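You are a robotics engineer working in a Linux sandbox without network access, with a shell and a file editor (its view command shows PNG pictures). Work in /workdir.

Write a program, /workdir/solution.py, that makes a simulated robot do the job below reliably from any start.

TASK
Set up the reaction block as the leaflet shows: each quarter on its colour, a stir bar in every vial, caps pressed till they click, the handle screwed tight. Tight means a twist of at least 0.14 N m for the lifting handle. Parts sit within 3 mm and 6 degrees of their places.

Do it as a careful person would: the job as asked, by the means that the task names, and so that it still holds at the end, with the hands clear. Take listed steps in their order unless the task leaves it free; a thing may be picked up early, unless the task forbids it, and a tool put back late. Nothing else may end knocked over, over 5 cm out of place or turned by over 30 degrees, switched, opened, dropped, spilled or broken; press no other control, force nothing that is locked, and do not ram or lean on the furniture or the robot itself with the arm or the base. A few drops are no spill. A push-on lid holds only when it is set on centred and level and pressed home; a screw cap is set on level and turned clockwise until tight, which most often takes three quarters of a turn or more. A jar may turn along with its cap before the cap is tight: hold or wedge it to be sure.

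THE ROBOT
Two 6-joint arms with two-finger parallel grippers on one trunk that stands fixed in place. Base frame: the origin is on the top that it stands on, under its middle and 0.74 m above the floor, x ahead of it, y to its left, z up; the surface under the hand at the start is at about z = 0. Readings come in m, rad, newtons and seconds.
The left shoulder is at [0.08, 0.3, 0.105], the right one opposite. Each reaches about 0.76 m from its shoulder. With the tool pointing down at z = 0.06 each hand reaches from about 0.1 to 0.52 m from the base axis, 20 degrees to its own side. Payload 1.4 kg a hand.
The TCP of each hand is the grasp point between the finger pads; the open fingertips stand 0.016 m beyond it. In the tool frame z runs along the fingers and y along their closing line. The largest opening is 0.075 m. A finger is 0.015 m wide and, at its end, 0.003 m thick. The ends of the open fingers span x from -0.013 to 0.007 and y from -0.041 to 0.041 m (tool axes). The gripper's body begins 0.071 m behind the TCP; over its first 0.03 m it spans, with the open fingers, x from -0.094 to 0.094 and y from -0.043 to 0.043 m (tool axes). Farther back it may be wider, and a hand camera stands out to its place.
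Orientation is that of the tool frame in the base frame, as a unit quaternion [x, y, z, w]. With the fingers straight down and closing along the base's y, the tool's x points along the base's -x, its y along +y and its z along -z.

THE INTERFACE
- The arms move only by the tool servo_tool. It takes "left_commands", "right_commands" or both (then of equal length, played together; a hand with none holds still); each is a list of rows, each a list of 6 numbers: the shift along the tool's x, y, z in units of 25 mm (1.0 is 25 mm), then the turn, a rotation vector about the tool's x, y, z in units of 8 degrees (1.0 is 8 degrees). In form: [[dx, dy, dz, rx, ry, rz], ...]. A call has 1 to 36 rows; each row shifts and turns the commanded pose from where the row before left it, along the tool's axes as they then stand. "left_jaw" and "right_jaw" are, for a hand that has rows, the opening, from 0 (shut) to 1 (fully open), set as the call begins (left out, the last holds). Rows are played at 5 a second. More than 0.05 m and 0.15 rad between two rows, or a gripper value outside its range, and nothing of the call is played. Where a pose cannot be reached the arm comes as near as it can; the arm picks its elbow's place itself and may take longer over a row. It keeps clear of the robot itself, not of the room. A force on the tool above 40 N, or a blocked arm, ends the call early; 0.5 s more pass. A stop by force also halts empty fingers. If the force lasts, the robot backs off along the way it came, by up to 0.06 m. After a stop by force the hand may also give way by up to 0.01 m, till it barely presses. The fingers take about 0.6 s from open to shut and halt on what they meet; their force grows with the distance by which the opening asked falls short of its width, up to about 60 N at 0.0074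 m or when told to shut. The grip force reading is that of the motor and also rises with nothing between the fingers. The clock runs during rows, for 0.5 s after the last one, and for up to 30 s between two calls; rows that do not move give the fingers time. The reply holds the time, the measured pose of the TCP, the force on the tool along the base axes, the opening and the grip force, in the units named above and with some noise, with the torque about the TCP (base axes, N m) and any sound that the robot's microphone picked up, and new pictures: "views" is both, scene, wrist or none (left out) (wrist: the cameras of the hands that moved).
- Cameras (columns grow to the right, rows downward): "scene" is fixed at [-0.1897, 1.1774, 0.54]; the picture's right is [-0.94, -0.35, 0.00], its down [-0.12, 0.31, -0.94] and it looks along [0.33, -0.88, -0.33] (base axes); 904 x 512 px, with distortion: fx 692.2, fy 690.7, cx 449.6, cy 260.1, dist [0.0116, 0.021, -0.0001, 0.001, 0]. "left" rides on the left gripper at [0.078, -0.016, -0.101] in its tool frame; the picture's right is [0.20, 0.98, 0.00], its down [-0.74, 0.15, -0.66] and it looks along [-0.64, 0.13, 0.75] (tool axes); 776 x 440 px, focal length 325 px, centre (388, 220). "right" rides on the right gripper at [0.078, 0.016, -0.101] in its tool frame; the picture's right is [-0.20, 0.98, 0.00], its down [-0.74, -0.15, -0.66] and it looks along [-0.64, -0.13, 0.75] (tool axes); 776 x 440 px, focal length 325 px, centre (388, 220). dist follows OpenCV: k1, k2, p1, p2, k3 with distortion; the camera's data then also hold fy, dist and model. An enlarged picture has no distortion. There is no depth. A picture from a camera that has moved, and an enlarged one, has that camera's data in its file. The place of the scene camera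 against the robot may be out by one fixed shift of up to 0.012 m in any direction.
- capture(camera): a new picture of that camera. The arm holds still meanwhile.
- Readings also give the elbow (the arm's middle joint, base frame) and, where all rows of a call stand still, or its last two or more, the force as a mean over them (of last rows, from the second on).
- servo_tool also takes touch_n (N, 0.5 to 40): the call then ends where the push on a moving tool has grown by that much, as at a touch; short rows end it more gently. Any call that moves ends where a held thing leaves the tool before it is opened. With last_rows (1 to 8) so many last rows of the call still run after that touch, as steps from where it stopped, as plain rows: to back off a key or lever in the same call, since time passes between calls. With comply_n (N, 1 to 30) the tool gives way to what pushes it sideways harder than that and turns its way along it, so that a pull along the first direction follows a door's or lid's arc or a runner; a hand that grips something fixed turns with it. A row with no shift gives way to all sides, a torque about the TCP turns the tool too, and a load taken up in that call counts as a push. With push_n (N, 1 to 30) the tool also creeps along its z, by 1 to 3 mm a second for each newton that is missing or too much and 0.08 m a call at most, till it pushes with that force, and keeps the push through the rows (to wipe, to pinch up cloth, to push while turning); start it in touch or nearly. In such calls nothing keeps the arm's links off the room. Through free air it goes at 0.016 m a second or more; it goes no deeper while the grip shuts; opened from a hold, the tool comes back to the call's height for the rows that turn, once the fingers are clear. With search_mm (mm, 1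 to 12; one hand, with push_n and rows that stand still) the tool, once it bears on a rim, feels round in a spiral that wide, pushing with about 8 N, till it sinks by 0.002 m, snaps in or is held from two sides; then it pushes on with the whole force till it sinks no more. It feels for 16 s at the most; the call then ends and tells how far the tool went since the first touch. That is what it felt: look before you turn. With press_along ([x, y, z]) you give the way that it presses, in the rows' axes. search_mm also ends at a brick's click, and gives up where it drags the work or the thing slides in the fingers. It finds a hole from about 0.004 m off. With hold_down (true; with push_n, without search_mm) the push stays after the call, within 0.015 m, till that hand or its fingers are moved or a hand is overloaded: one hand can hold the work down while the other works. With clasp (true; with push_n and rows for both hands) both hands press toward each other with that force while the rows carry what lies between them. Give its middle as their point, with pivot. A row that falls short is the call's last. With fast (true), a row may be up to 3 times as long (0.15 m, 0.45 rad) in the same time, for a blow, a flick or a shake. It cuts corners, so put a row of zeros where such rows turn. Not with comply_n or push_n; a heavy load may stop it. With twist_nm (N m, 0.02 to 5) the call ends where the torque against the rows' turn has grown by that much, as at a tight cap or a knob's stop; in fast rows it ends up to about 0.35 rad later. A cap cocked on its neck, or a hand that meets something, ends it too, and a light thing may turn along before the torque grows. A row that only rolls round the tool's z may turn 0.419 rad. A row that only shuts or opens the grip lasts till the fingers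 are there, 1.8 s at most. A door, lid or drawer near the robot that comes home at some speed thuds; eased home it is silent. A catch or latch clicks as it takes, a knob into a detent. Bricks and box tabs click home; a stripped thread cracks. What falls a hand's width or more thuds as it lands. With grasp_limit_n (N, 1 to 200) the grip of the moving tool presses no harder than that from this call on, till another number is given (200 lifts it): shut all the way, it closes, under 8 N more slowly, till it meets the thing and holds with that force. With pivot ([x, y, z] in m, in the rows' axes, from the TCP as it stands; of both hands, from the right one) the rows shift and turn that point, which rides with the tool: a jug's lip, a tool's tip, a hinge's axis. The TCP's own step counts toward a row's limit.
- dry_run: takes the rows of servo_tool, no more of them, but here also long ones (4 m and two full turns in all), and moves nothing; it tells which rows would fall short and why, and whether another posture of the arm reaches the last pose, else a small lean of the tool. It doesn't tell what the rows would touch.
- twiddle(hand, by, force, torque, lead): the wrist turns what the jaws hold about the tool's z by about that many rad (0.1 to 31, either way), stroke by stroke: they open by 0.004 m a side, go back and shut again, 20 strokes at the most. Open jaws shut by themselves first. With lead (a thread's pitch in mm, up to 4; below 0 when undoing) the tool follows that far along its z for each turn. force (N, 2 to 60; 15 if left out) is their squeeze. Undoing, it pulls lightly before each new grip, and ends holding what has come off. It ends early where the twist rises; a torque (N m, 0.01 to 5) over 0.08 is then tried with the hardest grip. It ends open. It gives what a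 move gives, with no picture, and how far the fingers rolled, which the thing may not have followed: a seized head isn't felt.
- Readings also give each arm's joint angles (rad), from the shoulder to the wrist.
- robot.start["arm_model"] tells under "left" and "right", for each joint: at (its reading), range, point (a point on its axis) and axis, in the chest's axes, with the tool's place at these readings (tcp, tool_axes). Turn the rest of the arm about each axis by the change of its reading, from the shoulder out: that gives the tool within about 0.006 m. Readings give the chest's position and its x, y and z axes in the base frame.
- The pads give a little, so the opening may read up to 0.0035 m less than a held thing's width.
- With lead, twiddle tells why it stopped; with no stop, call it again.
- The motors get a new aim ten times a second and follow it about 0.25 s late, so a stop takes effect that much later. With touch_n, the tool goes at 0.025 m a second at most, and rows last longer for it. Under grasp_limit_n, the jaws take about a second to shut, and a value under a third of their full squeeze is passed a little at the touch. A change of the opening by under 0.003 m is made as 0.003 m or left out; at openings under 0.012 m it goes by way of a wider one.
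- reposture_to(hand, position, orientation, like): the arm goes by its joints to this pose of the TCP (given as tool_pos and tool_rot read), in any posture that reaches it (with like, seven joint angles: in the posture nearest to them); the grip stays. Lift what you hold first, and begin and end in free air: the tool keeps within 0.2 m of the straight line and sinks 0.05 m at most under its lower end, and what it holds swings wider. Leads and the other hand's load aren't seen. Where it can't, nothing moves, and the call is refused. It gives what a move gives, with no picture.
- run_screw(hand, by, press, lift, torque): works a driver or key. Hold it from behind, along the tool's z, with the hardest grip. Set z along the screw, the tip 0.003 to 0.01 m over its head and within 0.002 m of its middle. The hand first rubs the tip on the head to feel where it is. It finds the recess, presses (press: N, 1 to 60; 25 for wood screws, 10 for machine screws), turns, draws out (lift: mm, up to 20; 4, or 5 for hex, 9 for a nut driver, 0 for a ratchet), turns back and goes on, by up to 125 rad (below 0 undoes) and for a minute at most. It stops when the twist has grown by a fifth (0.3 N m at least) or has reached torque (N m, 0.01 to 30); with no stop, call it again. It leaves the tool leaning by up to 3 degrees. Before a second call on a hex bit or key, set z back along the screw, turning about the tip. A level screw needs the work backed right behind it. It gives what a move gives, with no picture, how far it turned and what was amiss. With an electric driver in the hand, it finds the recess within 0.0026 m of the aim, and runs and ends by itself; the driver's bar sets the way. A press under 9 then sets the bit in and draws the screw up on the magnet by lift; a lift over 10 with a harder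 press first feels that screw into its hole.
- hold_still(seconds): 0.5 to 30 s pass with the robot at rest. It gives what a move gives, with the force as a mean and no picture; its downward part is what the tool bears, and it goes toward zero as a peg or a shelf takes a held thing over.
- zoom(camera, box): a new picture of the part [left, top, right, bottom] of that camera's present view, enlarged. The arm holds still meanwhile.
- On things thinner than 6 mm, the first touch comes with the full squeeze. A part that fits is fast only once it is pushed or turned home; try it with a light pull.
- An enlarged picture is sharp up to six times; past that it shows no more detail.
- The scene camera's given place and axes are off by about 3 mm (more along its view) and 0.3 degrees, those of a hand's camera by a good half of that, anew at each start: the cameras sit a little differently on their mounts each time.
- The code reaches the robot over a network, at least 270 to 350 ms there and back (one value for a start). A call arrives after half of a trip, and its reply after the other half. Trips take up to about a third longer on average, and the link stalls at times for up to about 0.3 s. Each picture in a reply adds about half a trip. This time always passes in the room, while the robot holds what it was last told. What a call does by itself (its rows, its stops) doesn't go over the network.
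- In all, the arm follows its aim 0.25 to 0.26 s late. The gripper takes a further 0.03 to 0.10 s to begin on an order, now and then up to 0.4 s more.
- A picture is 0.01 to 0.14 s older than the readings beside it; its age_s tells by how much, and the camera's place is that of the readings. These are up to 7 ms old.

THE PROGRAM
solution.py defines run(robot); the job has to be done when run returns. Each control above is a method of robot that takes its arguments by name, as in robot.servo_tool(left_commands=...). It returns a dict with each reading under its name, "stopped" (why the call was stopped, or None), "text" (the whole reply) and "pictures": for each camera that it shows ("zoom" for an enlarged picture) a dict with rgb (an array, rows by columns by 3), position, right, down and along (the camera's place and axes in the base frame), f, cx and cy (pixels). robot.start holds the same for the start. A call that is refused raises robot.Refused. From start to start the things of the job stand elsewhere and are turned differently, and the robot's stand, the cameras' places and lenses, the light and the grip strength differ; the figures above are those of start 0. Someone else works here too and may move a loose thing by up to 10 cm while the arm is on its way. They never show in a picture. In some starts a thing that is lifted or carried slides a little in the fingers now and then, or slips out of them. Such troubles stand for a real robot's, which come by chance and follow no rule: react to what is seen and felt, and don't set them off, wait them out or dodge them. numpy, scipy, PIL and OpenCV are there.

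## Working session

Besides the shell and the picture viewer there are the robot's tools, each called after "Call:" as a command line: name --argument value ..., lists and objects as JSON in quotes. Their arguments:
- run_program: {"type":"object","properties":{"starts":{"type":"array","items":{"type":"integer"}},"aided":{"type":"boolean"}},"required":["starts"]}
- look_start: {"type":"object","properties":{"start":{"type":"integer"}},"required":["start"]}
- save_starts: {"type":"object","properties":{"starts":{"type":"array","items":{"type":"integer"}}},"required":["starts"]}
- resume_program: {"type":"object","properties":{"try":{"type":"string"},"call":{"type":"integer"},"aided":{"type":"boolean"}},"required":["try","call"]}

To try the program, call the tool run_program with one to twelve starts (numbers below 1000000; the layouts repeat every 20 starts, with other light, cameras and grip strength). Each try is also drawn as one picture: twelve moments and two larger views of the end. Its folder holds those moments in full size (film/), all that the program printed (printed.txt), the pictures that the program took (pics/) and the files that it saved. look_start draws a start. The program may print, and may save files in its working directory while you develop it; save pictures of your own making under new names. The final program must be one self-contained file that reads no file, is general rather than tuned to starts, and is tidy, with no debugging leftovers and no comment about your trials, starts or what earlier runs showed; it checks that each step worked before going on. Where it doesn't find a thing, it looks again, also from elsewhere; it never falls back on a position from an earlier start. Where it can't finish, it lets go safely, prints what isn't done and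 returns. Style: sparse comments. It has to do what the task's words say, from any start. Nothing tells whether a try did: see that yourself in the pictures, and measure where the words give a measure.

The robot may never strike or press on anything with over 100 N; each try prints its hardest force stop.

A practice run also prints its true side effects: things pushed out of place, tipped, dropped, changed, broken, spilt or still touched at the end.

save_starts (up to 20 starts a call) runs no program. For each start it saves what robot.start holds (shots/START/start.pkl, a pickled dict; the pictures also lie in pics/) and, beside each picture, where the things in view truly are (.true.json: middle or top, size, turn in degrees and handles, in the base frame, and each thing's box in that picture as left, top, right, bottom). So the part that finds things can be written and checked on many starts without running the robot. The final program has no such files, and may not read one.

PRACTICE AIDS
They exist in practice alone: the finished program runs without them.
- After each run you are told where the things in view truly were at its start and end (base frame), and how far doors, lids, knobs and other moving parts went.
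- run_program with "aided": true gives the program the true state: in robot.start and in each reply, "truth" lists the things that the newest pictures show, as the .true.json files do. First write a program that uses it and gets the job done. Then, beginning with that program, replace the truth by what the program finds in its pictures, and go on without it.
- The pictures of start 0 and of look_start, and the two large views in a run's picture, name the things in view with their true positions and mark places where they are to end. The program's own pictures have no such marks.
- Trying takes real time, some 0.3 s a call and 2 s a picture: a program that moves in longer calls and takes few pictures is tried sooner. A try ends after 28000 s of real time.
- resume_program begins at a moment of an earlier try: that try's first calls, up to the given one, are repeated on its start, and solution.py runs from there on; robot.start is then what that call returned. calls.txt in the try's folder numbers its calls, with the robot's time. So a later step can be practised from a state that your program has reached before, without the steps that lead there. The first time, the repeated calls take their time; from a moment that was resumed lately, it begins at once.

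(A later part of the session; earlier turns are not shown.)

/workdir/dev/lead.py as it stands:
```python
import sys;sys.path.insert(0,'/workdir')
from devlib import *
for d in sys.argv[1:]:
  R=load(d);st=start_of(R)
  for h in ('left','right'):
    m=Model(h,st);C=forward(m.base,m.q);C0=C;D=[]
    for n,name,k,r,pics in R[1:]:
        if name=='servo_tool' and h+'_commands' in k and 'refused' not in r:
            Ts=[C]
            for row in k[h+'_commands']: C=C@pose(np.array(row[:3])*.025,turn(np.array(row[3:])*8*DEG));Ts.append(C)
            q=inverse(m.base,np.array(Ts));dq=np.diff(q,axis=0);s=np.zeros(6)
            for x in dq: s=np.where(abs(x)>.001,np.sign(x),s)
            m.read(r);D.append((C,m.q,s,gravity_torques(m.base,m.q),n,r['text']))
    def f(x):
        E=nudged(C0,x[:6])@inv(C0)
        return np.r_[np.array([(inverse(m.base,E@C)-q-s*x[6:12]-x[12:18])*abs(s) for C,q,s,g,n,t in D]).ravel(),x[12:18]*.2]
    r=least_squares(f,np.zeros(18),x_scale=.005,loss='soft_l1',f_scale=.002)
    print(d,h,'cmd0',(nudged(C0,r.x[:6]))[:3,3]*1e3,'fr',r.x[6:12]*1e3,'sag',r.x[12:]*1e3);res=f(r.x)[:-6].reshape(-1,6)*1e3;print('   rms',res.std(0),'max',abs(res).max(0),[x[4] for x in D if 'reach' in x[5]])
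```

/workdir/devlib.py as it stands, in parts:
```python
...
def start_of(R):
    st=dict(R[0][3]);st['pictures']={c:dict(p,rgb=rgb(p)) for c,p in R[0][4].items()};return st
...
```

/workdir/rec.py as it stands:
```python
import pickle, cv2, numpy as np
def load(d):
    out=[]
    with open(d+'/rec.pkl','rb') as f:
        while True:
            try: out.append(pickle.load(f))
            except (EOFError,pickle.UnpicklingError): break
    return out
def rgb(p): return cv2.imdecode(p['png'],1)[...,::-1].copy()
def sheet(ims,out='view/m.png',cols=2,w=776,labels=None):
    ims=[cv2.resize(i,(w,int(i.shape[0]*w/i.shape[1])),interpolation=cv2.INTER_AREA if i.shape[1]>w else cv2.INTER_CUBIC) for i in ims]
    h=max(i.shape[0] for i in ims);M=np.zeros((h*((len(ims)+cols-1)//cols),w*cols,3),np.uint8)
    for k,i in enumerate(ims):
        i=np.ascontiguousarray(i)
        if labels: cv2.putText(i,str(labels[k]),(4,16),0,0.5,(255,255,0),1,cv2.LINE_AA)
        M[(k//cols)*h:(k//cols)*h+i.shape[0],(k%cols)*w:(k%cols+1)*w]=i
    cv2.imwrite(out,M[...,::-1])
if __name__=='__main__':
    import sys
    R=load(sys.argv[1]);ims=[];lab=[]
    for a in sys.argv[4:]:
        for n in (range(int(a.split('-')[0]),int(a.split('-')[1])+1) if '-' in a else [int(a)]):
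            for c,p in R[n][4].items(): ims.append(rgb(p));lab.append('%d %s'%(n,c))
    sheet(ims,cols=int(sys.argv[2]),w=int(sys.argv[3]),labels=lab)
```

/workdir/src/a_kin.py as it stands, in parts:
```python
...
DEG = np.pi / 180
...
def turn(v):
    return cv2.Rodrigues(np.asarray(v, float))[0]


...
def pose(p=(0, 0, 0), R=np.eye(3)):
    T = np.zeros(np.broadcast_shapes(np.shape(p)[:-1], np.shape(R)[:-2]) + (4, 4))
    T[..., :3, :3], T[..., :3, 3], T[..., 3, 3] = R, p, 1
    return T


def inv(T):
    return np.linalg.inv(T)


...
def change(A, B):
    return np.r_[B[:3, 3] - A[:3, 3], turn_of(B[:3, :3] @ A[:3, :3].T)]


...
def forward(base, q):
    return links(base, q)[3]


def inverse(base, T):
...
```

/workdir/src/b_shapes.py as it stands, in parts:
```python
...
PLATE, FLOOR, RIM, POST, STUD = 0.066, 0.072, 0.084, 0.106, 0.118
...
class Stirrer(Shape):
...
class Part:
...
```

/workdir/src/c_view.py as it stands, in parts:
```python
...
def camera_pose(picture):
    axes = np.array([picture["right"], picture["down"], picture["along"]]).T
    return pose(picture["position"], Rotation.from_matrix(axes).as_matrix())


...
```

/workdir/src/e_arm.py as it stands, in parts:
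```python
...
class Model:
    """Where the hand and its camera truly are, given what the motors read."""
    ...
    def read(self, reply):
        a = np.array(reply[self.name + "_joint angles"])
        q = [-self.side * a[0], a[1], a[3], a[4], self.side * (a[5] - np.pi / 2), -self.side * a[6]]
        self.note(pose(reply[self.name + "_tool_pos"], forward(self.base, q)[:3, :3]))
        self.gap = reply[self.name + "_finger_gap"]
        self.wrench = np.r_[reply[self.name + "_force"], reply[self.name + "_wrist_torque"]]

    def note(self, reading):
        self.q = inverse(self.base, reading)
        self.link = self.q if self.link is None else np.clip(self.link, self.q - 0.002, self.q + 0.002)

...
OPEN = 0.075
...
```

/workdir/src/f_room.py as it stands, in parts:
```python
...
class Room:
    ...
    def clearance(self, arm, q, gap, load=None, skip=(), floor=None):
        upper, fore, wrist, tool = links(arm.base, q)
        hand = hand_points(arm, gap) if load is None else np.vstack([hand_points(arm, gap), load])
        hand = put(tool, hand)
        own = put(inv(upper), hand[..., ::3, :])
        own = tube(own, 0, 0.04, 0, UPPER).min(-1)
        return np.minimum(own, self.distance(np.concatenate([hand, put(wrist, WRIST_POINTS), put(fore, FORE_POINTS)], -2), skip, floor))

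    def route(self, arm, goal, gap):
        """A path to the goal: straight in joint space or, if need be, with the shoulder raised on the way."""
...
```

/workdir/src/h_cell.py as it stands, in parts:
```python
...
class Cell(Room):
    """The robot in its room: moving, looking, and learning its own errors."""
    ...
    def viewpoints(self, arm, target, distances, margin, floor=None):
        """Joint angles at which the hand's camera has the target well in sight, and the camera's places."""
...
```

Call:
run_program --starts '[1,2,3,4,5,6,7,8,9]' --aided true

```text
start 1: the program ran to its end; ended at 125 s after 53 calls; force stops 0; side effects: none; picture: runs/009_start1/film.png
truly, at the start (base frame, m): round stirrer middle [0.326, 0.12, 0.059], turned -90.0 degrees; insulating ring middle [0.418, 0.448, 0.02], turned -90.0 degrees; red quarter block middle [0.46, 0.307, 0.023], turned 116.0 degrees; short stir bar middle [0.285, -0.035, 0.018], turned -90.0 degrees; yellow quarter block middle [0.252, 0.521, 0.023], turned 159.0 degrees; glass vial middle [0.245, -0.225, 0.037], turned 119.0 degrees; short stir bar middle [0.285, -0.105, 0.018], turned -90.0 degrees; green quarter block middle [0.225, 0.25, 0.021], turned -170.0 degrees; glass vial middle [0.199, -0.128, 0.013], turned -86.0 degrees; blue quarter block middle [0.251, 0.374, 0.023], turned 15.0 degrees; glass vial middle [0.489, -0.195, 0.037], turned 44.0 degrees; temperature probe middle [0.364, 0.26, 0.056], turned -90.0 degrees; vial cap middle [0.354, -0.303, 0.009], turned -133.0 degrees; vial cap middle [0.29, -0.293, 0.011], turned -73.0 degrees; vial cap middle [0.421, -0.245, 0.012], turned 130.0 degrees; lifting handle middle [0.383, 0.304, 0.043], turned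 45.0 degrees
truly, at the end (base frame, m): round stirrer middle [0.326, 0.12, 0.059], turned -90.0 degrees; insulating ring middle [0.418, 0.448, 0.02], turned -90.0 degrees; red quarter block middle [0.46, 0.307, 0.023], turned 116.0 degrees; glass vial middle [0.419, -0.029, 0.037], turned -57.0 degrees; short stir bar middle [0.285, -0.035, 0.018], turned -90.0 degrees; yellow quarter block middle [0.252, 0.521, 0.023], turned 159.0 degrees; glass vial middle [0.245, -0.225, 0.037], turned 119.0 degrees; short stir bar middle [0.285, -0.105, 0.018], turned -90.0 degrees; green quarter block middle [0.225, 0.25, 0.021], turned -170.0 degrees; glass vial middle [0.199, -0.128, 0.013], turned -86.0 degrees; short stir bar middle [0.285, -0.175, 0.018], turned -90.0 degrees; blue quarter block middle [0.251, 0.374, 0.023], turned 15.0 degrees; glass vial middle [0.489, -0.195, 0.037], turned 44.0 degrees; short stir bar middle [0.285, -0.245, 0.018], turned -90.0 degrees; temperature probe middle [0.364, 0.26, 0.056], turned -90.0 degrees; vial cap middle [0.348, -0.001, 0.012], turned 7.0 degrees

start 2: the program ran to its end; ended at 132 s after 53 calls; force stops 0; side effects: none; picture: runs/009_start2/film.png
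truly, at the start (base frame, m): round stirrer middle [0.316, 0.126, 0.059], turned -95.0 degrees; insulating ring middle [0.472, 0.501, 0.019], turned 93.0 degrees; red quarter block middle [0.44, 0.31, 0.023], turned -59.0 degrees; glass vial middle [0.496, -0.034, 0.037], turned 28.0 degrees; short stir bar middle [0.285, -0.035, 0.018], turned -90.0 degrees; yellow quarter block middle [0.247, 0.504, 0.023], turned 71.0 degrees; glass vial middle [0.397, -0.249, 0.037], turned 140.0 degrees; short stir bar middle [0.285, -0.105, 0.018], turned -90.0 degrees; green quarter block middle [0.29, 0.29, 0.023], turned -90.0 degrees; glass vial middle [0.365, -0.329, 0.031], turned 0.0 degrees; short stir bar middle [0.285, -0.175, 0.018], turned -90.0 degrees; blue quarter block middle [0.285, 0.385, 0.023], turned -90.0 degrees; glass vial middle [0.479, -0.324, 0.031], turned 72.0 degrees; short stir bar middle [0.285, -0.245, 0.018], turned -90.0 degrees; temperature probe middle [0.364, 0.259, 0.056], turned -90.0 degrees; vial cap middle [0.357, -0.002, 0.012], turned -107.0 degrees
truly, at the end (base frame, m): round stirrer middle [0.316, 0.126, 0.059], turned -95.0 degrees; insulating ring middle [0.472, 0.501, 0.019], turned 93.0 degrees; red quarter block middle [0.44, 0.31, 0.023], turned -59.0 degrees; glass vial middle [0.496, -0.034, 0.037], turned 28.0 degrees; short stir bar middle [0.285, -0.035, 0.018], turned -90.0 degrees; yellow quarter block middle [0.247, 0.504, 0.023], turned 71.0 degrees; glass vial middle [0.397, -0.249, 0.037], turned 140.0 degrees; short stir bar middle [0.285, -0.105, 0.018], turned -90.0 degrees; green quarter block middle [0.29, 0.29, 0.023], turned -90.0 degrees; glass vial middle [0.365, -0.329, 0.031], turned 0.0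 degrees; short stir bar middle [0.285, -0.175, 0.018], turned -90.0 degrees; blue quarter block middle [0.285, 0.385, 0.023], turned -90.0 degrees; glass vial middle [0.479, -0.324, 0.031], turned 72.0 degrees; short stir bar middle [0.285, -0.245, 0.018], turned -90.0 degrees; temperature probe middle [0.364, 0.259, 0.056], turned -90.0 degrees; vial cap middle [0.357, -0.002, 0.012], turned -107.0 degrees

start 3: the program ran to its end; ended at 106 s after 49 calls; force stops 0; side effects: none; picture: runs/009_start3/film.png
truly, at the start (base frame, m): round stirrer middle [0.267, 0.069, 0.059], turned -91.0 degrees; insulating ring middle [0.38, 0.422, 0.02], turned -23.0 degrees; red quarter block middle [0.4, 0.25, 0.023], turned -90.0 degrees; glass vial middle [0.144, -0.072, 0.013], turned 95.0 degrees; short stir bar middle [0.236, -0.079, 0.018], turned -91.0 degrees; yellow quarter block middle [0.235, 0.43, 0.023], turned -90.0 degrees; glass vial middle [0.281, -0.324, 0.037], turned 167.0 degrees; short stir bar middle [0.234, -0.149, 0.018], turned -91.0 degrees; green quarter block middle [0.24, 0.24, 0.023], turned -90.0 degrees; glass vial middle [0.429, -0.375, 0.013], turned 1.0 degrees; blue quarter block middle [0.235, 0.335, 0.023], turned -90.0 degrees; glass vial middle [0.307, -0.138, 0.037], turned 18.0 degrees; short stir bar middle [0.231, -0.289, 0.018], turned -91.0 degrees; temperature probe middle [0.314, 0.209, 0.056], turned -90.0 degrees; vial cap middle [0.347, -0.073, 0.012], turned 50.0 degrees; vial cap middle [0.267, -0.275, 0.012], turned 78.0 degrees
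truly, at the end (base frame, m): round stirrer middle [0.267, 0.069, 0.059], turned -91.0 degrees; insulating ring middle [0.38, 0.422, 0.02], turned -23.0 degrees; red quarter block middle [0.4, 0.25, 0.023], turned -90.0 degrees; glass vial middle [0.144, -0.072, 0.013], turned 95.0 degrees; short stir bar middle [0.236, -0.079, 0.018], turned -91.0 degrees; yellow quarter block middle [0.235, 0.43, 0.023], turned -90.0 degrees; glass vial middle [0.281, -0.324, 0.037], turned 167.0 degrees; short stir bar middle [0.234, -0.149, 0.018], turned -91.0 degrees; green quarter block middle [0.24, 0.24, 0.023], turned -90.0 degrees; glass vial middle [0.429, -0.375, 0.013], turned 1.0 degrees; short stir bar middle [0.233, -0.219, 0.018], turned -91.0 degrees; blue quarter block middle [0.235, 0.335, 0.023], turned -90.0 degrees; glass vial middle [0.307, -0.138, 0.037], turned 18.0 degrees; short stir bar middle [0.231, -0.289, 0.018], turned -91.0 degrees; temperature probe middle [0.314, 0.209, 0.056], turned -90.0 degrees; vial cap middle [0.347, -0.073, 0.012], turned 50.0 degrees
FAILED

start 4: the program ran to its end; ended at 133 s after 53 calls; force stops 0; side effects: none; picture: runs/009_start4/film.png
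truly, at the start (base frame, m): round stirrer middle [0.329, 0.02, 0.059], turned -90.0 degrees; insulating ring middle [0.428, 0.385, 0.02], turned -85.0 degrees; red quarter block middle [0.471, 0.212, 0.023], turned 9.0 degrees; glass vial middle [0.55, -0.282, 0.013], turned 83.0 degrees; yellow quarter block middle [0.256, 0.428, 0.023], turned -141.0 degrees; glass vial middle [0.387, -0.346, 0.037], turned 53.0 degrees; green quarter block middle [0.247, 0.168, 0.023], turned -82.0 degrees; glass vial middle [0.481, -0.324, 0.037], turned -95.0 degrees; blue quarter block middle [0.282, 0.326, 0.023], turned -50.0 degrees; glass vial middle [0.499, -0.416, 0.031], turned -143.0 degrees; temperature probe middle [0.373, 0.156, 0.056], turned -90.0 degrees; vial cap middle [0.353, -0.112, 0.012], turned 140.0 degrees; vial cap middle [0.415, -0.24, 0.012], turned -148.0 degrees; vial cap middle [0.345, -0.271, 0.012], turned -177.0 degrees; vial cap middle [0.374, -0.432, 0.006], turned -65.0 degrees; lifting handle middle [0.374, 0.226, 0.043], turned -90.0 degrees
truly, at the end (base frame, m): round stirrer middle [0.329, 0.02, 0.059], turned -90.0 degrees; insulating ring middle [0.428, 0.385, 0.02], turned -85.0 degrees; red quarter block middle [0.471, 0.212, 0.023], turned 9.0 degrees; glass vial middle [0.55, -0.282, 0.013], turned 83.0 degrees; short stir bar middle [0.285, -0.135, 0.018], turned -90.0 degrees; yellow quarter block middle [0.256, 0.428, 0.023], turned -141.0 degrees; glass vial middle [0.387, -0.346, 0.037], turned 53.0 degrees; short stir bar middle [0.285, -0.205, 0.018], turned -90.0 degrees; green quarter block middle [0.247, 0.168, 0.023], turned -82.0 degrees; glass vial middle [0.481, -0.324, 0.037], turned -95.0 degrees; short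 stir bar middle [0.285, -0.275, 0.018], turned -90.0 degrees; blue quarter block middle [0.282, 0.326, 0.023], turned -50.0 degrees; glass vial middle [0.499, -0.416, 0.031], turned -143.0 degrees; short stir bar middle [0.285, -0.345, 0.018], turned -90.0 degrees; temperature probe middle [0.373, 0.156, 0.056], turned -90.0 degrees; vial cap middle [0.353, -0.112, 0.012], turned 140.0 degrees

start 5: the program ran to its end; ended at 125 s after 53 calls; force stops 0; side effects: none; picture: runs/009_start5/film.png
truly, at the start (base frame, m): round stirrer middle [0.326, 0.02, 0.059], turned -90.0 degrees; insulating ring middle [0.492, 0.364, 0.02], turned 111.0 degrees; red quarter block middle [0.448, 0.209, 0.023], turned -89.0 degrees; glass vial middle [0.541, -0.236, 0.013], turned 99.0 degrees; yellow quarter block middle [0.249, 0.412, 0.023], turned -168.0 degrees; glass vial middle [0.341, -0.275, 0.037], turned -146.0 degrees; short stir bar middle [0.285, -0.205, 0.018], turned -90.0 degrees; green quarter block middle [0.246, 0.185, 0.023], turned -137.0 degrees; glass vial middle [0.386, -0.432, 0.031], turned -1.0 degrees; short stir bar middle [0.285, -0.275, 0.018], turned -90.0 degrees; blue quarter block middle [0.256, 0.308, 0.023], turned 34.0 degrees; glass vial middle [0.253, -0.288, 0.037], turned 102.0 degrees; short stir bar middle [0.285, -0.345, 0.018], turned -90.0 degrees; temperature probe middle [0.363, 0.167, 0.056], turned -89.0 degrees; vial cap middle [0.357, -0.093, 0.012], turned 83.0 degrees; vial cap middle [0.245, -0.2, 0.012], turned 96.0 degrees
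truly, at the end (base frame, m): round stirrer middle [0.326, 0.02, 0.059], turned -90.0 degrees; insulating ring middle [0.492, 0.364, 0.02], turned 111.0 degrees; red quarter block middle [0.448, 0.209, 0.023], turned -89.0 degrees; glass vial middle [0.541, -0.236, 0.013], turned 99.0 degrees; short stir bar middle [0.285, -0.135, 0.018], turned -90.0 degrees; yellow quarter block middle [0.249, 0.412, 0.023], turned -168.0 degrees; glass vial middle [0.341, -0.275, 0.037], turned -146.0 degrees; short stir bar middle [0.285, -0.205, 0.018], turned -90.0 degrees; green quarter block middle [0.246, 0.185, 0.023], turned -137.0 degrees; glass vial middle [0.386, -0.432, 0.031], turned -1.0 degrees; short stir bar middle [0.285, -0.275, 0.018], turned -90.0 degrees; blue quarter block middle [0.256, 0.308, 0.023], turned 34.0 degrees; glass vial middle [0.253, -0.288, 0.037], turned 102.0 degrees; short stir bar middle [0.285, -0.345, 0.018], turned -90.0 degrees; temperature probe middle [0.363, 0.167, 0.056], turned -89.0 degrees; vial cap middle [0.357, -0.093, 0.012], turned 83.0 degrees

start 6: the program ran to its end; ended at 125 s after 53 calls; force stops 0; side effects: none; picture: runs/009_start6/film.png
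truly, at the start (base frame, m): round stirrer middle [0.311, 0.081, 0.059], turned -88.0 degrees; insulating ring middle [0.472, 0.438, 0.019], turned 61.0 degrees; red quarter block middle [0.45, 0.25, 0.023], turned -90.0 degrees; glass vial middle [0.458, -0.066, 0.037], turned -88.0 degrees; yellow quarter block middle [0.285, 0.43, 0.023], turned -90.0 degrees; glass vial middle [0.26, -0.284, 0.037], turned -40.0 degrees; short stir bar middle [0.291, -0.143, 0.018], turned -88.0 degrees; green quarter block middle [0.29, 0.24, 0.023], turned -90.0 degrees; glass vial middle [0.253, -0.358, 0.031], turned -45.0 degrees; short stir bar middle [0.294, -0.213, 0.018], turned -88.0 degrees; blue quarter block middle [0.285, 0.335, 0.023], turned -90.0 degrees; glass vial middle [0.391, -0.266, 0.037], turned 121.0 degrees; short stir bar middle [0.297, -0.283, 0.018], turned -88.0 degrees; temperature probe middle [0.364, 0.209, 0.056], turned -90.0 degrees; vial cap middle [0.39, -0.151, 0.012], turned 91.0 degrees; vial cap middle [0.323, -0.368, 0.006], turned 162.0 degrees
truly, at the end (base frame, m): round stirrer middle [0.311, 0.081, 0.059], turned -88.0 degrees; insulating ring middle [0.472, 0.438, 0.019], turned 61.0 degrees; red quarter block middle [0.45, 0.25, 0.023], turned -90.0 degrees; glass vial middle [0.458, -0.066, 0.037], turned -88.0 degrees; short stir bar middle [0.288, -0.073, 0.018], turned -88.0 degrees; yellow quarter block middle [0.285, 0.43, 0.023], turned -90.0 degrees; glass vial middle [0.26, -0.284, 0.037], turned -40.0 degrees; short stir bar middle [0.291, -0.143, 0.018], turned -88.0 degrees; green quarter block middle [0.29, 0.24, 0.023], turned -90.0 degrees; glass vial middle [0.253, -0.358, 0.031], turned -45.0 degrees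; short stir bar middle [0.294, -0.213, 0.018], turned -88.0 degrees; blue quarter block middle [0.285, 0.335, 0.023], turned -90.0 degrees; glass vial middle [0.391, -0.266, 0.037], turned 121.0 degrees; short stir bar middle [0.297, -0.283, 0.018], turned -88.0 degrees; temperature probe middle [0.364, 0.209, 0.056], turned -90.0 degrees; vial cap middle [0.355, -0.07, 0.012], turned 137.0 degrees

start 7: the program ran to its end; ended at 126 s after 53 calls; force stops 0; side effects: none; picture: runs/009_start7/film.png
truly, at the start (base frame, m): round stirrer middle [0.31, 0.121, 0.059], turned -98.0 degrees; insulating ring middle [0.463, 0.47, 0.02], turned 156.0 degrees; red quarter block middle [0.45, 0.303, 0.023], turned 52.0 degrees; glass vial middle [0.445, -0.034, 0.037], turned -90.0 degrees; short stir bar middle [0.275, -0.034, 0.018], turned -90.0 degrees; yellow quarter block middle [0.242, 0.499, 0.023], turned 166.0 degrees; glass vial middle [0.404, -0.128, 0.037], turned -169.0 degrees; short stir bar middle [0.276, -0.104, 0.018], turned -90.0 degrees; green quarter block middle [0.29, 0.29, 0.023], turned -90.0 degrees; glass vial middle [0.448, -0.317, 0.031], turned 3.0 degrees; blue quarter block middle [0.248, 0.387, 0.023], turned -145.0 degrees; glass vial middle [0.358, -0.152, 0.037], turned 78.0 degrees; temperature probe middle [0.364, 0.259, 0.056], turned -90.0 degrees; vial cap middle [0.372, -0.021, 0.012], turned 34.0 degrees; vial cap middle [0.48, -0.165, 0.012], turned 50.0 degrees; vial cap middle [0.337, -0.281, 0.012], turned -22.0 degrees
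truly, at the end (base frame, m): round stirrer middle [0.31, 0.121, 0.059], turned -98.0 degrees; insulating ring middle [0.463, 0.47, 0.02], turned 156.0 degrees; red quarter block middle [0.45, 0.303, 0.023], turned 52.0 degrees; glass vial middle [0.445, -0.034, 0.037], turned -90.0 degrees; short stir bar middle [0.275, -0.034, 0.018], turned -90.0 degrees; yellow quarter block middle [0.242, 0.499, 0.023], turned 166.0 degrees; glass vial middle [0.404, -0.128, 0.037], turned -169.0 degrees; short stir bar middle [0.276, -0.104, 0.018], turned -90.0 degrees; green quarter block middle [0.29, 0.29, 0.023], turned -90.0 degrees; glass vial middle [0.448, -0.317, 0.031], turned 3.0 degrees; short stir bar middle [0.276, -0.174, 0.018], turned -90.0 degrees; blue quarter block middle [0.248, 0.387, 0.023], turned -145.0 degrees; glass vial middle [0.358, -0.152, 0.037], turned 78.0 degrees; short stir bar middle [0.276, -0.244, 0.018], turned -90.0 degrees; temperature probe middle [0.364, 0.259, 0.056], turned -90.0 degrees; vial cap middle [0.372, -0.021, 0.012], turned 34.0 degrees

start 8: the program ran to its end; ended at 122 s after 53 calls; force stops 0; side effects: none; picture: runs/009_start8/film.png
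truly, at the start (base frame, m): round stirrer middle [0.321, 0.116, 0.059], turned -87.0 degrees; insulating ring middle [0.408, 0.531, 0.02], turned 89.0 degrees; red quarter block middle [0.431, 0.307, 0.023], turned 85.0 degrees; glass vial middle [0.498, -0.03, 0.037], turned -98.0 degrees; short stir bar middle [0.285, -0.035, 0.018], turned -90.0 degrees; yellow quarter block middle [0.237, 0.511, 0.023], turned 11.0 degrees; glass vial middle [0.486, -0.091, 0.037], turned 115.0 degrees; green quarter block middle [0.29, 0.29, 0.023], turned -90.0 degrees; glass vial middle [0.254, -0.331, 0.031], turned 158.0 degrees; blue quarter block middle [0.285, 0.385, 0.023], turned -90.0 degrees; glass vial middle [0.319, -0.284, 0.037], turned 115.0 degrees; short stir bar middle [0.285, -0.245, 0.018], turned -90.0 degrees; temperature probe middle [0.364, 0.259, 0.056], turned -90.0 degrees; vial cap middle [0.462, -0.32, 0.006], turned 52.0 degrees; vial cap middle [0.375, -0.187, 0.012], turned -146.0 degrees; vial cap middle [0.389, -0.298, 0.01], turned -162.0 degrees
truly, at the end (base frame, m): round stirrer middle [0.321, 0.116, 0.059], turned -87.0 degrees; insulating ring middle [0.408, 0.531, 0.02], turned 89.0 degrees; red quarter block middle [0.431, 0.307, 0.023], turned 85.0 degrees; glass vial middle [0.498, -0.03, 0.037], turned -98.0 degrees; short stir bar middle [0.285, -0.035, 0.018], turned -90.0 degrees; yellow quarter block middle [0.237, 0.511, 0.023], turned 11.0 degrees; glass vial middle [0.486, -0.091, 0.037], turned 115.0 degrees; short stir bar middle [0.285, -0.105, 0.018], turned -90.0 degrees; green quarter block middle [0.29, 0.29, 0.023], turned -90.0 degrees; glass vial middle [0.254, -0.331, 0.031], turned 158.0 degrees;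 short stir bar middle [0.285, -0.175, 0.018], turned -90.0 degrees; blue quarter block middle [0.285, 0.385, 0.023], turned -90.0 degrees; glass vial middle [0.319, -0.284, 0.037], turned 115.0 degrees; short stir bar middle [0.285, -0.245, 0.018], turned -90.0 degrees; temperature probe middle [0.364, 0.259, 0.056], turned -90.0 degrees; vial cap middle [0.372, -0.015, 0.012], turned 71.0 degrees

start 9: the program ran to its end; ended at 122 s after 53 calls; force stops 0; side effects: none; picture: runs/009_start9/film.png
truly, at the start (base frame, m): round stirrer middle [0.326, 0.12, 0.059], turned -90.0 degrees; insulating ring middle [0.475, 0.436, 0.02], turned 89.0 degrees; red quarter block middle [0.452, 0.296, 0.023], turned -124.0 degrees; glass vial middle [0.484, -0.046, 0.037], turned 30.0 degrees; yellow quarter block middle [0.252, 0.504, 0.023], turned 179.0 degrees; glass vial middle [0.475, -0.146, 0.037], turned 119.0 degrees; short stir bar middle [0.285, -0.105, 0.018], turned -90.0 degrees; green quarter block middle [0.236, 0.263, 0.023], turned 60.0 degrees; short stir bar middle [0.285, -0.175, 0.018], turned -90.0 degrees; blue quarter block middle [0.257, 0.41, 0.023], turned 15.0 degrees; glass vial middle [0.477, -0.213, 0.037], turned 92.0 degrees; short stir bar middle [0.285, -0.245, 0.018], turned -90.0 degrees; temperature probe middle [0.353, 0.252, 0.056], turned -87.0 degrees; vial cap middle [0.36, -0.205, 0.012], turned -56.0 degrees; vial cap middle [0.416, -0.324, 0.006], turned 177.0 degrees; vial cap middle [0.319, -0.295, 0.011], turned 70.0 degrees
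truly, at the end (base frame, m): round stirrer middle [0.326, 0.12, 0.059], turned -90.0 degrees; insulating ring middle [0.475, 0.436, 0.02], turned 89.0 degrees; red quarter block middle [0.452, 0.296, 0.023], turned -124.0 degrees; glass vial middle [0.484, -0.046, 0.037], turned 30.0 degrees; short stir bar middle [0.285, -0.035, 0.018], turned -90.0 degrees; yellow quarter block middle [0.252, 0.504, 0.023], turned 179.0 degrees; glass vial middle [0.475, -0.146, 0.037], turned 119.0 degrees; short stir bar middle [0.285, -0.105, 0.018], turned -90.0 degrees; green quarter block middle [0.236, 0.263, 0.023], turned 60.0 degrees; glass vial middle [0.202, -0.258, 0.013], turned 90.0 degrees; short stir bar middle [0.285, -0.175, 0.018], turned -90.0 degrees; blue quarter block middle [0.257, 0.41, 0.023], turned 15.0 degrees; glass vial middle [0.477, -0.213, 0.037], turned 92.0 degrees; short stir bar middle [0.285, -0.245, 0.018], turned -90.0 degrees; temperature probe middle [0.353, 0.252, 0.056], turned -87.0 degrees; vial cap middle [0.333, 0.001, 0.012], turned -137.0 degrees
```

```bash
cd /workdir; tail -15 runs/009_start3/log.txt | cut -c1-200; for s in 1 2 4 5 6 7 8 9; do grep -c False runs/009_start$s/log.txt; tail -3 runs/009_start$s/log.txt | head -1; done; python3 dev/lead.py runs/009_start1 runs/009_start4; python3 -c "
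from rec import *
R=load('runs/009_start3');print([(r[0],r[1],r[3]['text'][:300]) for r in R[-2:]])"
```

```text
[49 105 cpu5] [2.514 3.649 1.154 1.645 0.927 0.984 1.596 1.32 ]
[49 105 cpu5] Traceback (most recent call last):
  File "solution.py", line 966, in run
    c.survey();c.find_stirrer();log(c.stirrer.T[:3,3]);c.learn_arms()
                                                       ~~~~~~~~~~~~^^
  File "solution.py", line 928, in learn_arms
    self.travel(arm, tried[-1])
    ~~~~~~~~~~~^^^^^^^^^^^^^^^^
  File "solution.py", line 865, in travel
    self.move(arm, goal, jaw, **options)
    ~~~~~~~~~^^^^^^^^^^^^^^^^^^^^^^^^^^^
  File "solution.py", line 870, in move
    raise Trouble("no clear way")
<run_path>.Trouble: no clear way

0
[53 124 cpu5] [2.102 3.32  1.26  3.149 3.247 1.312 0.816 0.996 0.896 1.405]
0
[53 131 cpu6] [2.306 3.051 1.781 1.81  2.86  0.973 0.835 0.913 0.425 0.914]
0
[53 132 cpu6] [1.429 1.615 1.335 1.059 1.544 1.54  1.581 1.125 1.003 1.42 ]
0
[53 125 cpu6] [1.508 2.114 1.02  1.911 0.894 2.468 1.042 1.973 2.641 2.675]
0
[53 124 cpu6] [1.773 2.639 2.575 1.183 1.056 1.693 1.21  1.408 1.    1.505]
0
[53 125 cpu6] [1.673 4.983 1.752 2.992 1.892 1.453 0.712 0.838 0.931 0.426]
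0
[53 122 cpu6] [1.094 2.518 1.598 1.626 3.302 0.51  1.488 0.709 1.016 1.654]
0
[53 122 cpu6] [2.472 2.064 1.564 2.528 2.637 1.427 0.313 0.865 0.989 0.737]
runs/009_start1 left cmd0 [395.1  295.81 112.57] fr [4.57 3.03 8.38 7.03 4.16 8.43] sag [ 0.    1.29 -1.14 -2.05  1.6   0.46]
   rms [4.5  4.18 4.81 3.71 3.59 5.66] max [ 9.29  8.2  10.36  8.99 10.55 12.08] []
runs/009_start1 right cmd0 [ 397.67 -294.61  119.57] fr [5.   6.71 5.86 5.56 5.15 7.47] sag [ 0.   -1.39  3.11 -2.16  0.75  2.16]
   rms [2.58 4.93 3.59 3.59 4.08 3.79] max [ 5.31 13.4   9.47  8.5   9.68  7.23] []
runs/009_start4 left cmd0 [397.02 295.97 111.85] fr [4.38 5.96 8.09 4.92 3.98 5.66] sag [ 0.    0.68 -1.75  2.1   0.99 -1.12]
   rms [2.37 3.69 4.11 3.19 1.56 2.61] max [ 4.32  7.76 11.49  7.8   3.8   7.96] []
runs/009_start4 right cmd0 [ 396.82 -295.15  118.97] fr [1.54 6.53 9.06 6.13 2.04 7.2 ] sag [ 0.    0.15 -0.68 -0.08  2.16  0.46]
   rms [2.78 3.76 2.43 1.57 3.49 4.5 ] max [ 4.79  8.04  4.7   3.12  7.45 10.57] []
[(48, 'servo_tool', 'clock: 105.2\nleft_tool_pos: [0.2122, 0.4395, 0.2094]\nleft_tool_rot: [-0.375, 0.911, 0.081, 0.151]\nleft_force: [1.0, -1.2, -1.3]\nleft_wrist_torque: [0.01, -0.06, 0.02]\nleft_finger_gap: 0.075\nleft_grasp_force: 0.1\nleft_joint angles: [-0.707, -0.33, 0.0, 1.751, 1.381, 1.63, 0.065]\nleft_elbow: [0.0101, '), (49, 'zoom', '2.50 times; it has an f, cx and cy of its own')]
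```

```bash
cd /workdir && cat > dev/lead2.py <<'E'
import sys;sys.path.insert(0,'/workdir')
from devlib import *
R=load(sys.argv[1]);st=start_of(R);h=sys.argv[2]
m=Model(h,st);C=forward(m.base,m.q);t0=0
np.set_printoptions(formatter={'float':lambda x:'%5.0f'%x})
for n,name,k,r,pics in R[1:]:
    if name=='servo_tool' and h+'_commands' in k:
        Ts=[C]
        for row in k[h+'_commands']: C=C@pose(np.array(row[:3])*.025,turn(np.array(row[3:])*8*DEG));Ts.append(C)
        q=inverse(m.base,np.array(Ts));m.read(r)
        print('%2d %2d'%(n,len(Ts)-1),'%.1f'%(r['clock']-t0),(q[-1]-m.q)*1e3,'last',(q[-1]-q[-2])*1e3,'tot',(q[-1]-q[0])*1e3,end='')
    if 'clock' in r:t0=r['clock']
    if name in('capture','zoom') and k['camera']==h:
        q0=m.q;m.note(camera_pose(list(pics.values())[0])@inv(m.mount));print(' on',(m.q-q0)*1e3)
E
python3 dev/lead2.py runs/009_start1 left; python3 - <<'E'
from devlib import *
R=load('runs/009_start3');st=start_of(R)
class Fake: start=st
c=Cell(Fake);a=c.arms[1];a.read(R[48][3]);print(a.q)
c.stirrer=Part(Stirrer(),pose([.289,.069,0]));c.parts=[c.stirrer]
q,e=c.viewpoints(a,np.array([.289,.069,FLOOR]),(.22,.26,.3),.025,.1)
bad=[g for g in q if c.route(a,g,OPEN) is None];print(len(q),len(bad));print(np.array(bad[:5]))
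g=bad[0];p=np.linspace(a.q,g,15);print(c.clearance(a,p,OPEN)*1e3,c.clearance(a,p,OPEN,floor=0)*1e3)
E
```

```text
 1  6 2.1 [   -1    -9     6     3     4     8] last [   -1   -10     3     0    -0     0] tot [  -50  -344    98     0     9    15] on [   -1    -2     1    -1     1     1]
 3 10 3.4 [   -5     0    -5     1     6     2] last [   -9    -1     0    -0     0    -0] tot [ -730   -22   -34     7     0     5] on [   -4     1    -1     1     2    -1]
 5  7 2.8 [   11    -3     9     4    -1     1] last [    1    -8    10     2     0     0] tot [   64  -387   452    84    -0   -13] on [   -4     3    -1    -0     1    -4]
 7 14 4.3 [    7    -1     6     5    -1    16] last [    4     0     1     0     0    11] tot [  507    23    34    14    16  1353] on [   -7    -3     4    -1     0    -5]
 9 16 4.6 [    7    -4    -7     1    -4    -8] last [    2     0    -0     0    -0    -9] tot [  229   -34   -21     2   -26 -1349] on [   -2     1    -0     1     1    -1]
11 20 5.4 [    2     0     6    -5    -3   -12] last [    3    -0     0     0     0    -7] tot [  665    31    19   -14   -16 -1345] on [    6    -2     2    -1     1     6]
13 15 4.5 [   -7    10   -13    -6     6     9] last [    0     3    -3     0     0    10] tot [  -70   404  -466  -100    23  1352] on [    1     1    -2     2     1     2]
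15  8 3.0 [    5   -11    13     3     1     8] last [    5    -7     8     2    -0    -0] tot [  273  -423   431    99     2    -0] on [    1    -1     0    -1     2     3]
33 15 5.1 [   -7     1     1   -12     7    -7] last [  -10     3    -3    -1    -0    -0] tot [-1453   374  -414   -31     3   -44] on [   -1     1    -0     0     0     1]
35 16 4.8 [  -12    -7    16   -13    13   -11] last [   -0    -8     7    -4     0    -9] tot [  -32 -1172  1114  -679    22 -1414] on [    5   -10     3     8    -3     3]
37  9 3.4 [   10     2    -9     7   -13    12] last [    9     9    -7     5   -10     9] tot [  673   653  -480   363  -709   612] on [   10     1     1     7    -3    14]
39 26 6.9 [   -6     6     4     9    12     5] last [   -5     0     1    -0     5     6] tot [-1281   -58   110    24  1336  1548] on [  -14     5    -1     6     4   -14]
41 26 6.8 [   -4     7   -15    15     1   -23] last [    0     1    -1     2    -2   -10] tot [  187   293  -387   144  -159 -2657] on [   -2    -1    -1     6     1    -3]
43 19 5.6 [    1    -3   -14     8    -3     7] last [    9     0    -1     0    -3    10] tot [ 1751  -115   -50   151  -525  1912][ 1.3  -0.07  1.83  0.86 -0.47  1.65]
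173 50
[[ 1.29  0.53  1.08  1.45 -0.35 -1.11]
 [ 1.09  0.43  1.14  1.4  -0.01 -1.32]
 [ 1.3   0.41  1.28  1.29 -0.37 -1.1 ]
 [ 1.31  0.36  1.2   1.42 -0.38 -1.09]
 [ 1.1   0.3   1.35  1.23 -0.02 -1.32]]
[28.31 12.29 -0.12 -3.47 -4.46  1.22 17.81 26.48 25.75 26.41 28.17 30.   30.   30.   30.  ] [28.31 12.29 -0.12 -3.47 -4.46  1.22 17.81 30.   30.   30.   30.   30.   30.   30.   30.  ]
```

```bash
cd /workdir && python3 - <<'E'
from devlib import *
np.set_printoptions(formatter={'float':lambda x:'%5.1f'%x})
R=load('runs/006_start6');st=start_of(R);m=Model('left',st);k0=0
for n,name,k,r,pics in R[1:]:
    if 'left_tool_pos' in r: m.read(r)
    if k0<14 and ('left' in pics or k.get('camera')=='left'):
        p=pics.get('left') or pics['zoom'];k0+=1
        print(n,name,change(m.mount,inv(forward(m.base,m.q))@camera_pose(p))*1e3,p.get('age_s'))
R=load('runs/009_start1');print(R[42][3]['text'],R[42][4]['zoom'].keys(),R[42][3].keys())
E
```

```text
2 servo_tool [  0.6  -0.4   0.5  -0.6   0.5  -0.0] 0.024
3 servo_tool [ -0.1   0.1   0.4  -0.4  -0.3   0.6] 0.046
7 servo_tool [  0.8   0.2   0.9  -0.2  -2.3  -0.5] 0.039
8 zoom [  0.8   0.2   0.9  -0.5  -2.0  -0.8] 0.03
9 servo_tool [  1.6  -0.0   0.5  -1.3  -1.1  -1.5] 0.049
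10 zoom [  1.6  -0.0   0.6  -1.2  -1.0  -1.3] 0.03
11 servo_tool [  0.8  -0.6   0.5  -0.5   0.5  -1.0] 0.022
12 zoom [  0.8  -0.7   0.6  -0.7   0.6  -1.1] 0.027
13 servo_tool [  1.7  -0.8   0.4  -1.9   0.3  -0.2] 0.036
14 zoom [  1.7  -0.8   0.4  -1.8   0.5  -0.1] 0.027
15 servo_tool [  0.7  -0.1   0.6  -0.9  -1.2   1.0] 0.048
16 zoom [  0.7  -0.1   0.6  -0.9  -1.3   0.9] 0.04
17 servo_tool [  1.4  -0.5   0.6  -0.8  -1.6  -1.6] 0.038
18 zoom [  1.4  -0.5   0.7  -0.7  -1.5  -1.6] 0.029
2.99 times; it has an f, cx and cy of its own dict_keys(['position', 'right', 'down', 'along', 'f', 'cx', 'cy', 'age_s', 'png']) dict_keys(['stopped', 'text', '2.99 times; it has an f, cx and cy of its own', 'truth'])
```

```bash
cd /workdir && python3 - <<'E'
from devlib import *
np.set_printoptions(formatter={'float':lambda x:'%6.2f'%x})
def jq(r,h):
    s=1 if h=='left' else -1;a=np.array(r[h+'_joint angles']);return np.array([-s*a[0],a[1],a[3],a[4],s*(a[5]-np.pi/2),-s*a[6]])
for d in ('runs/009_start1','runs/009_start4','runs/009_start5'):
  R=load(d);st=start_of(R)
  for h in ('left','right'):
    m=Model(h,st);D=[];E=[]
    for n,name,k,r,pics in R[1:]:
        if 'left_tool_pos' in r: last=r
        if k.get('camera')==h:
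            T=forward(m.base,jq(last,h));D.append((T,camera_pose(list(pics.values())[0])));E.append((last[h+'_tool_pos']-T[:3,3])*1e3)
    M=np.array([change(m.mount,inv(T)@C) for T,C in D])*1e3
    A=np.vstack([np.c_[T[:3,:3],np.eye(3)] for T,C in D]);b=np.concatenate([C[:3,3]-T[:3,3] for T,C in D]);x=np.linalg.lstsq(A,b,rcond=None)[0]
    print(h,'std',M.std(0),'mean',M.mean(0),'fit',x*1e3,'res',(A@x-b).std()*1e3,'fk',np.std(E,0))
  if d.endswith('1'): print(M)
E
```

```text
left std [  0.63   0.90   0.39   0.85   1.21   0.76] mean [ -0.43   0.10  -0.01  -0.80  -0.12   1.38] fit [ 77.57 -16.16 -100.82  -0.80  -0.26  -1.61] res 0.1434383451068978 fk [  0.13   0.19   0.21]
right std [  0.32   0.16   0.22   1.25   0.88   0.99] mean [  0.09   0.42  -0.05   0.58  -0.72  -0.39] fit [ 77.61  16.10 -100.92   0.12  -0.20  -0.21] res 0.19532484573488915 fk [  0.21   0.26   0.22]
[[ -0.21   0.39  -0.08  -1.45  -1.14   0.49]
 [  0.50   0.24  -0.20  -0.73   0.38  -1.81]
 [  0.50   0.54   0.10  -0.94  -0.68  -0.37]
 [  0.10   0.57  -0.27   0.83  -1.68  -1.96]
 [  0.04   0.31   0.07  -0.39   0.24  -0.68]
 [  0.07   0.54   0.50   2.80  -1.10  -2.22]
 [ -0.15   0.66  -0.14   1.07  -0.53  -0.03]
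 [ -0.35   0.44   0.11   1.66   0.19   0.42]
 [  0.39   0.11  -0.34  -0.34  -0.66   0.90]
 [  0.10   0.33  -0.02   0.92   0.49   0.17]
 [  0.39   0.57  -0.33   2.47  -2.74   0.39]
 [ -0.53   0.19  -0.01   0.93  -0.95   0.37]
 [  0.33   0.54  -0.04   0.73  -1.12  -0.70]]
left std [  0.63   0.69   0.23   1.49   1.60   1.00] mean [  0.39   0.28   0.20  -1.63  -0.50  -0.40] fit [ 77.64 -16.03 -101.20   0.26  -0.91  -2.08] res 0.19780137893938235 fk [  0.31   0.19   0.28]
right std [  0.28   0.38   0.22   1.15   1.86   0.73] mean [  0.24  -0.16  -0.03   1.04   0.30  -0.09] fit [ 77.57  16.01 -101.17   0.28   0.45  -0.42] res 0.18631674772825801 fk [  0.19   0.22   0.24]
left std [  0.77   1.10   0.38   0.86   0.74   1.23] mean [  0.22   0.52  -0.00   1.17  -2.43  -0.10] fit [ 77.62 -16.09 -100.77  -0.93  -0.64  -2.11] res 0.21684540348680725 fk [  0.24   0.16   0.25]
right std [  0.37   0.36   0.19   0.80   0.99   0.84] mean [  0.01   0.32   0.28   1.10   2.07   0.05] fit [ 77.70  16.07 -101.38   0.48  -0.12  -0.75] res 0.20341091829748695 fk [  0.22   0.30   0.29]
```

```bash
cd /workdir && python3 - <<'E'
from devlib import *
np.set_printoptions(formatter={'float':lambda x:'%7.3f'%x})
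def jq(r,h):
    s=1 if h=='left' else -1;a=np.array(r[h+'_joint angles']);return np.array([-s*a[0],a[1],a[3],a[4],s*(a[5]-np.pi/2),-s*a[6]])
for h in ('left','right'):
    Ms=[];tips=[]
    for s in range(20):
        st=pickle.load(open(f'shots/{s}/start.pkl','rb'));p=st['pictures'][h];base=np.array([.06,.3 if h=='left' else -.3,0])
        Ms.append(inv(forward(base,jq(st,h)))@camera_pose(p))
        g=cv2.GaussianBlur(p['rgb'].max(-1).astype(np.float32),(0,0),.6)
        out=[]
        for y,xs in ((230,(280,340)),(260,(270,330)),(230,(440,500)),(260,(440,500))):
            d=np.abs(np.diff(g[y-2:y+3,xs[0]:xs[1]].mean(0)));i=np.clip(d.argmax(),2,len(d)-3);out.append(((d[i-2:i+3]*np.arange(i-2,i+3)).sum()/d[i-2:i+3].sum()+xs[0]))
        tips.append([p['f'],p['cx'],p['cy'],st[h+'_finger_gap']*1e3]+out)
    Ms=np.array(Ms);print(h,Ms[:,:3,3].mean(0)*1e3,Ms[:,:3,3].std(0)*1e3);Rm=Rotation.from_matrix(Ms[:,:3,:3]).mean();print(Rm.as_matrix().T,Rm.as_euler('ZYX',degrees=True),Rm.as_rotvec())
    print(np.array(tips)[:10])
E
```

```text
left [ 77.685 -16.343 -98.821] [  0.852   0.579   0.380]
[[  0.203   0.979  -0.000]
 [ -0.738   0.153  -0.657]
 [ -0.644   0.134   0.754]] [ 78.289   0.010 -41.096] [ -0.600  -0.488   1.304]
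[[325.400 388.000 220.000  74.900 290.062 283.082 466.871 464.060]
 [325.400 388.000 220.000  74.900 285.896 309.886 459.654 456.929]
 [325.400 388.000 220.000  74.900 285.822 278.944 461.960 459.300]
 [325.400 388.000 220.000  75.000 289.737 282.964 464.217 461.717]
 [325.400 388.000 220.000  75.000 285.849 278.703 462.904 460.473]
 [325.400 388.000 220.000  74.900 292.231 285.069 462.730 460.096]
 [325.400 388.000 220.000  74.900 286.801 279.697 462.101 459.831]
 [325.400 388.000 220.000  75.000 288.078 319.082 463.936 461.403]
 [325.400 388.000 220.000  75.100 286.377 304.934 463.170 460.969]
 [325.400 388.000 220.000  75.000 289.944 294.033 460.846 458.302]]
right [ 77.493  16.065 -100.657] [  0.259   0.489   0.232]
[[ -0.203   0.979  -0.000]
 [ -0.738  -0.154  -0.657]
 [ -0.643  -0.133   0.754]] [101.732   0.013 -41.041] [ -0.515  -0.633   1.690]
[[325.400 388.000 220.000  74.900 307.083 309.704 486.756 493.586]
 [325.400 388.000 220.000  74.900 310.796 313.175 484.349 490.989]
 [325.400 388.000 220.000  74.900 310.199 312.720 489.040 495.742]
 [325.400 388.000 220.000  75.000 311.746 314.708 487.655 494.651]
 [325.400 388.000 220.000  75.000 312.548 315.060 485.974 492.815]
 [325.400 388.000 220.000  74.900 313.065 315.844 486.429 493.244]
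 [325.400 388.000 220.000  74.900 307.082 309.795 481.877 488.710]
 [325.400 388.000 220.000  75.000 312.968 315.782 488.272 495.047]
 [325.400 388.000 220.000  75.100 308.624 311.080 484.214 490.973]
 [325.400 388.000 220.000  75.000 314.127 317.166 488.815 495.586]]
```

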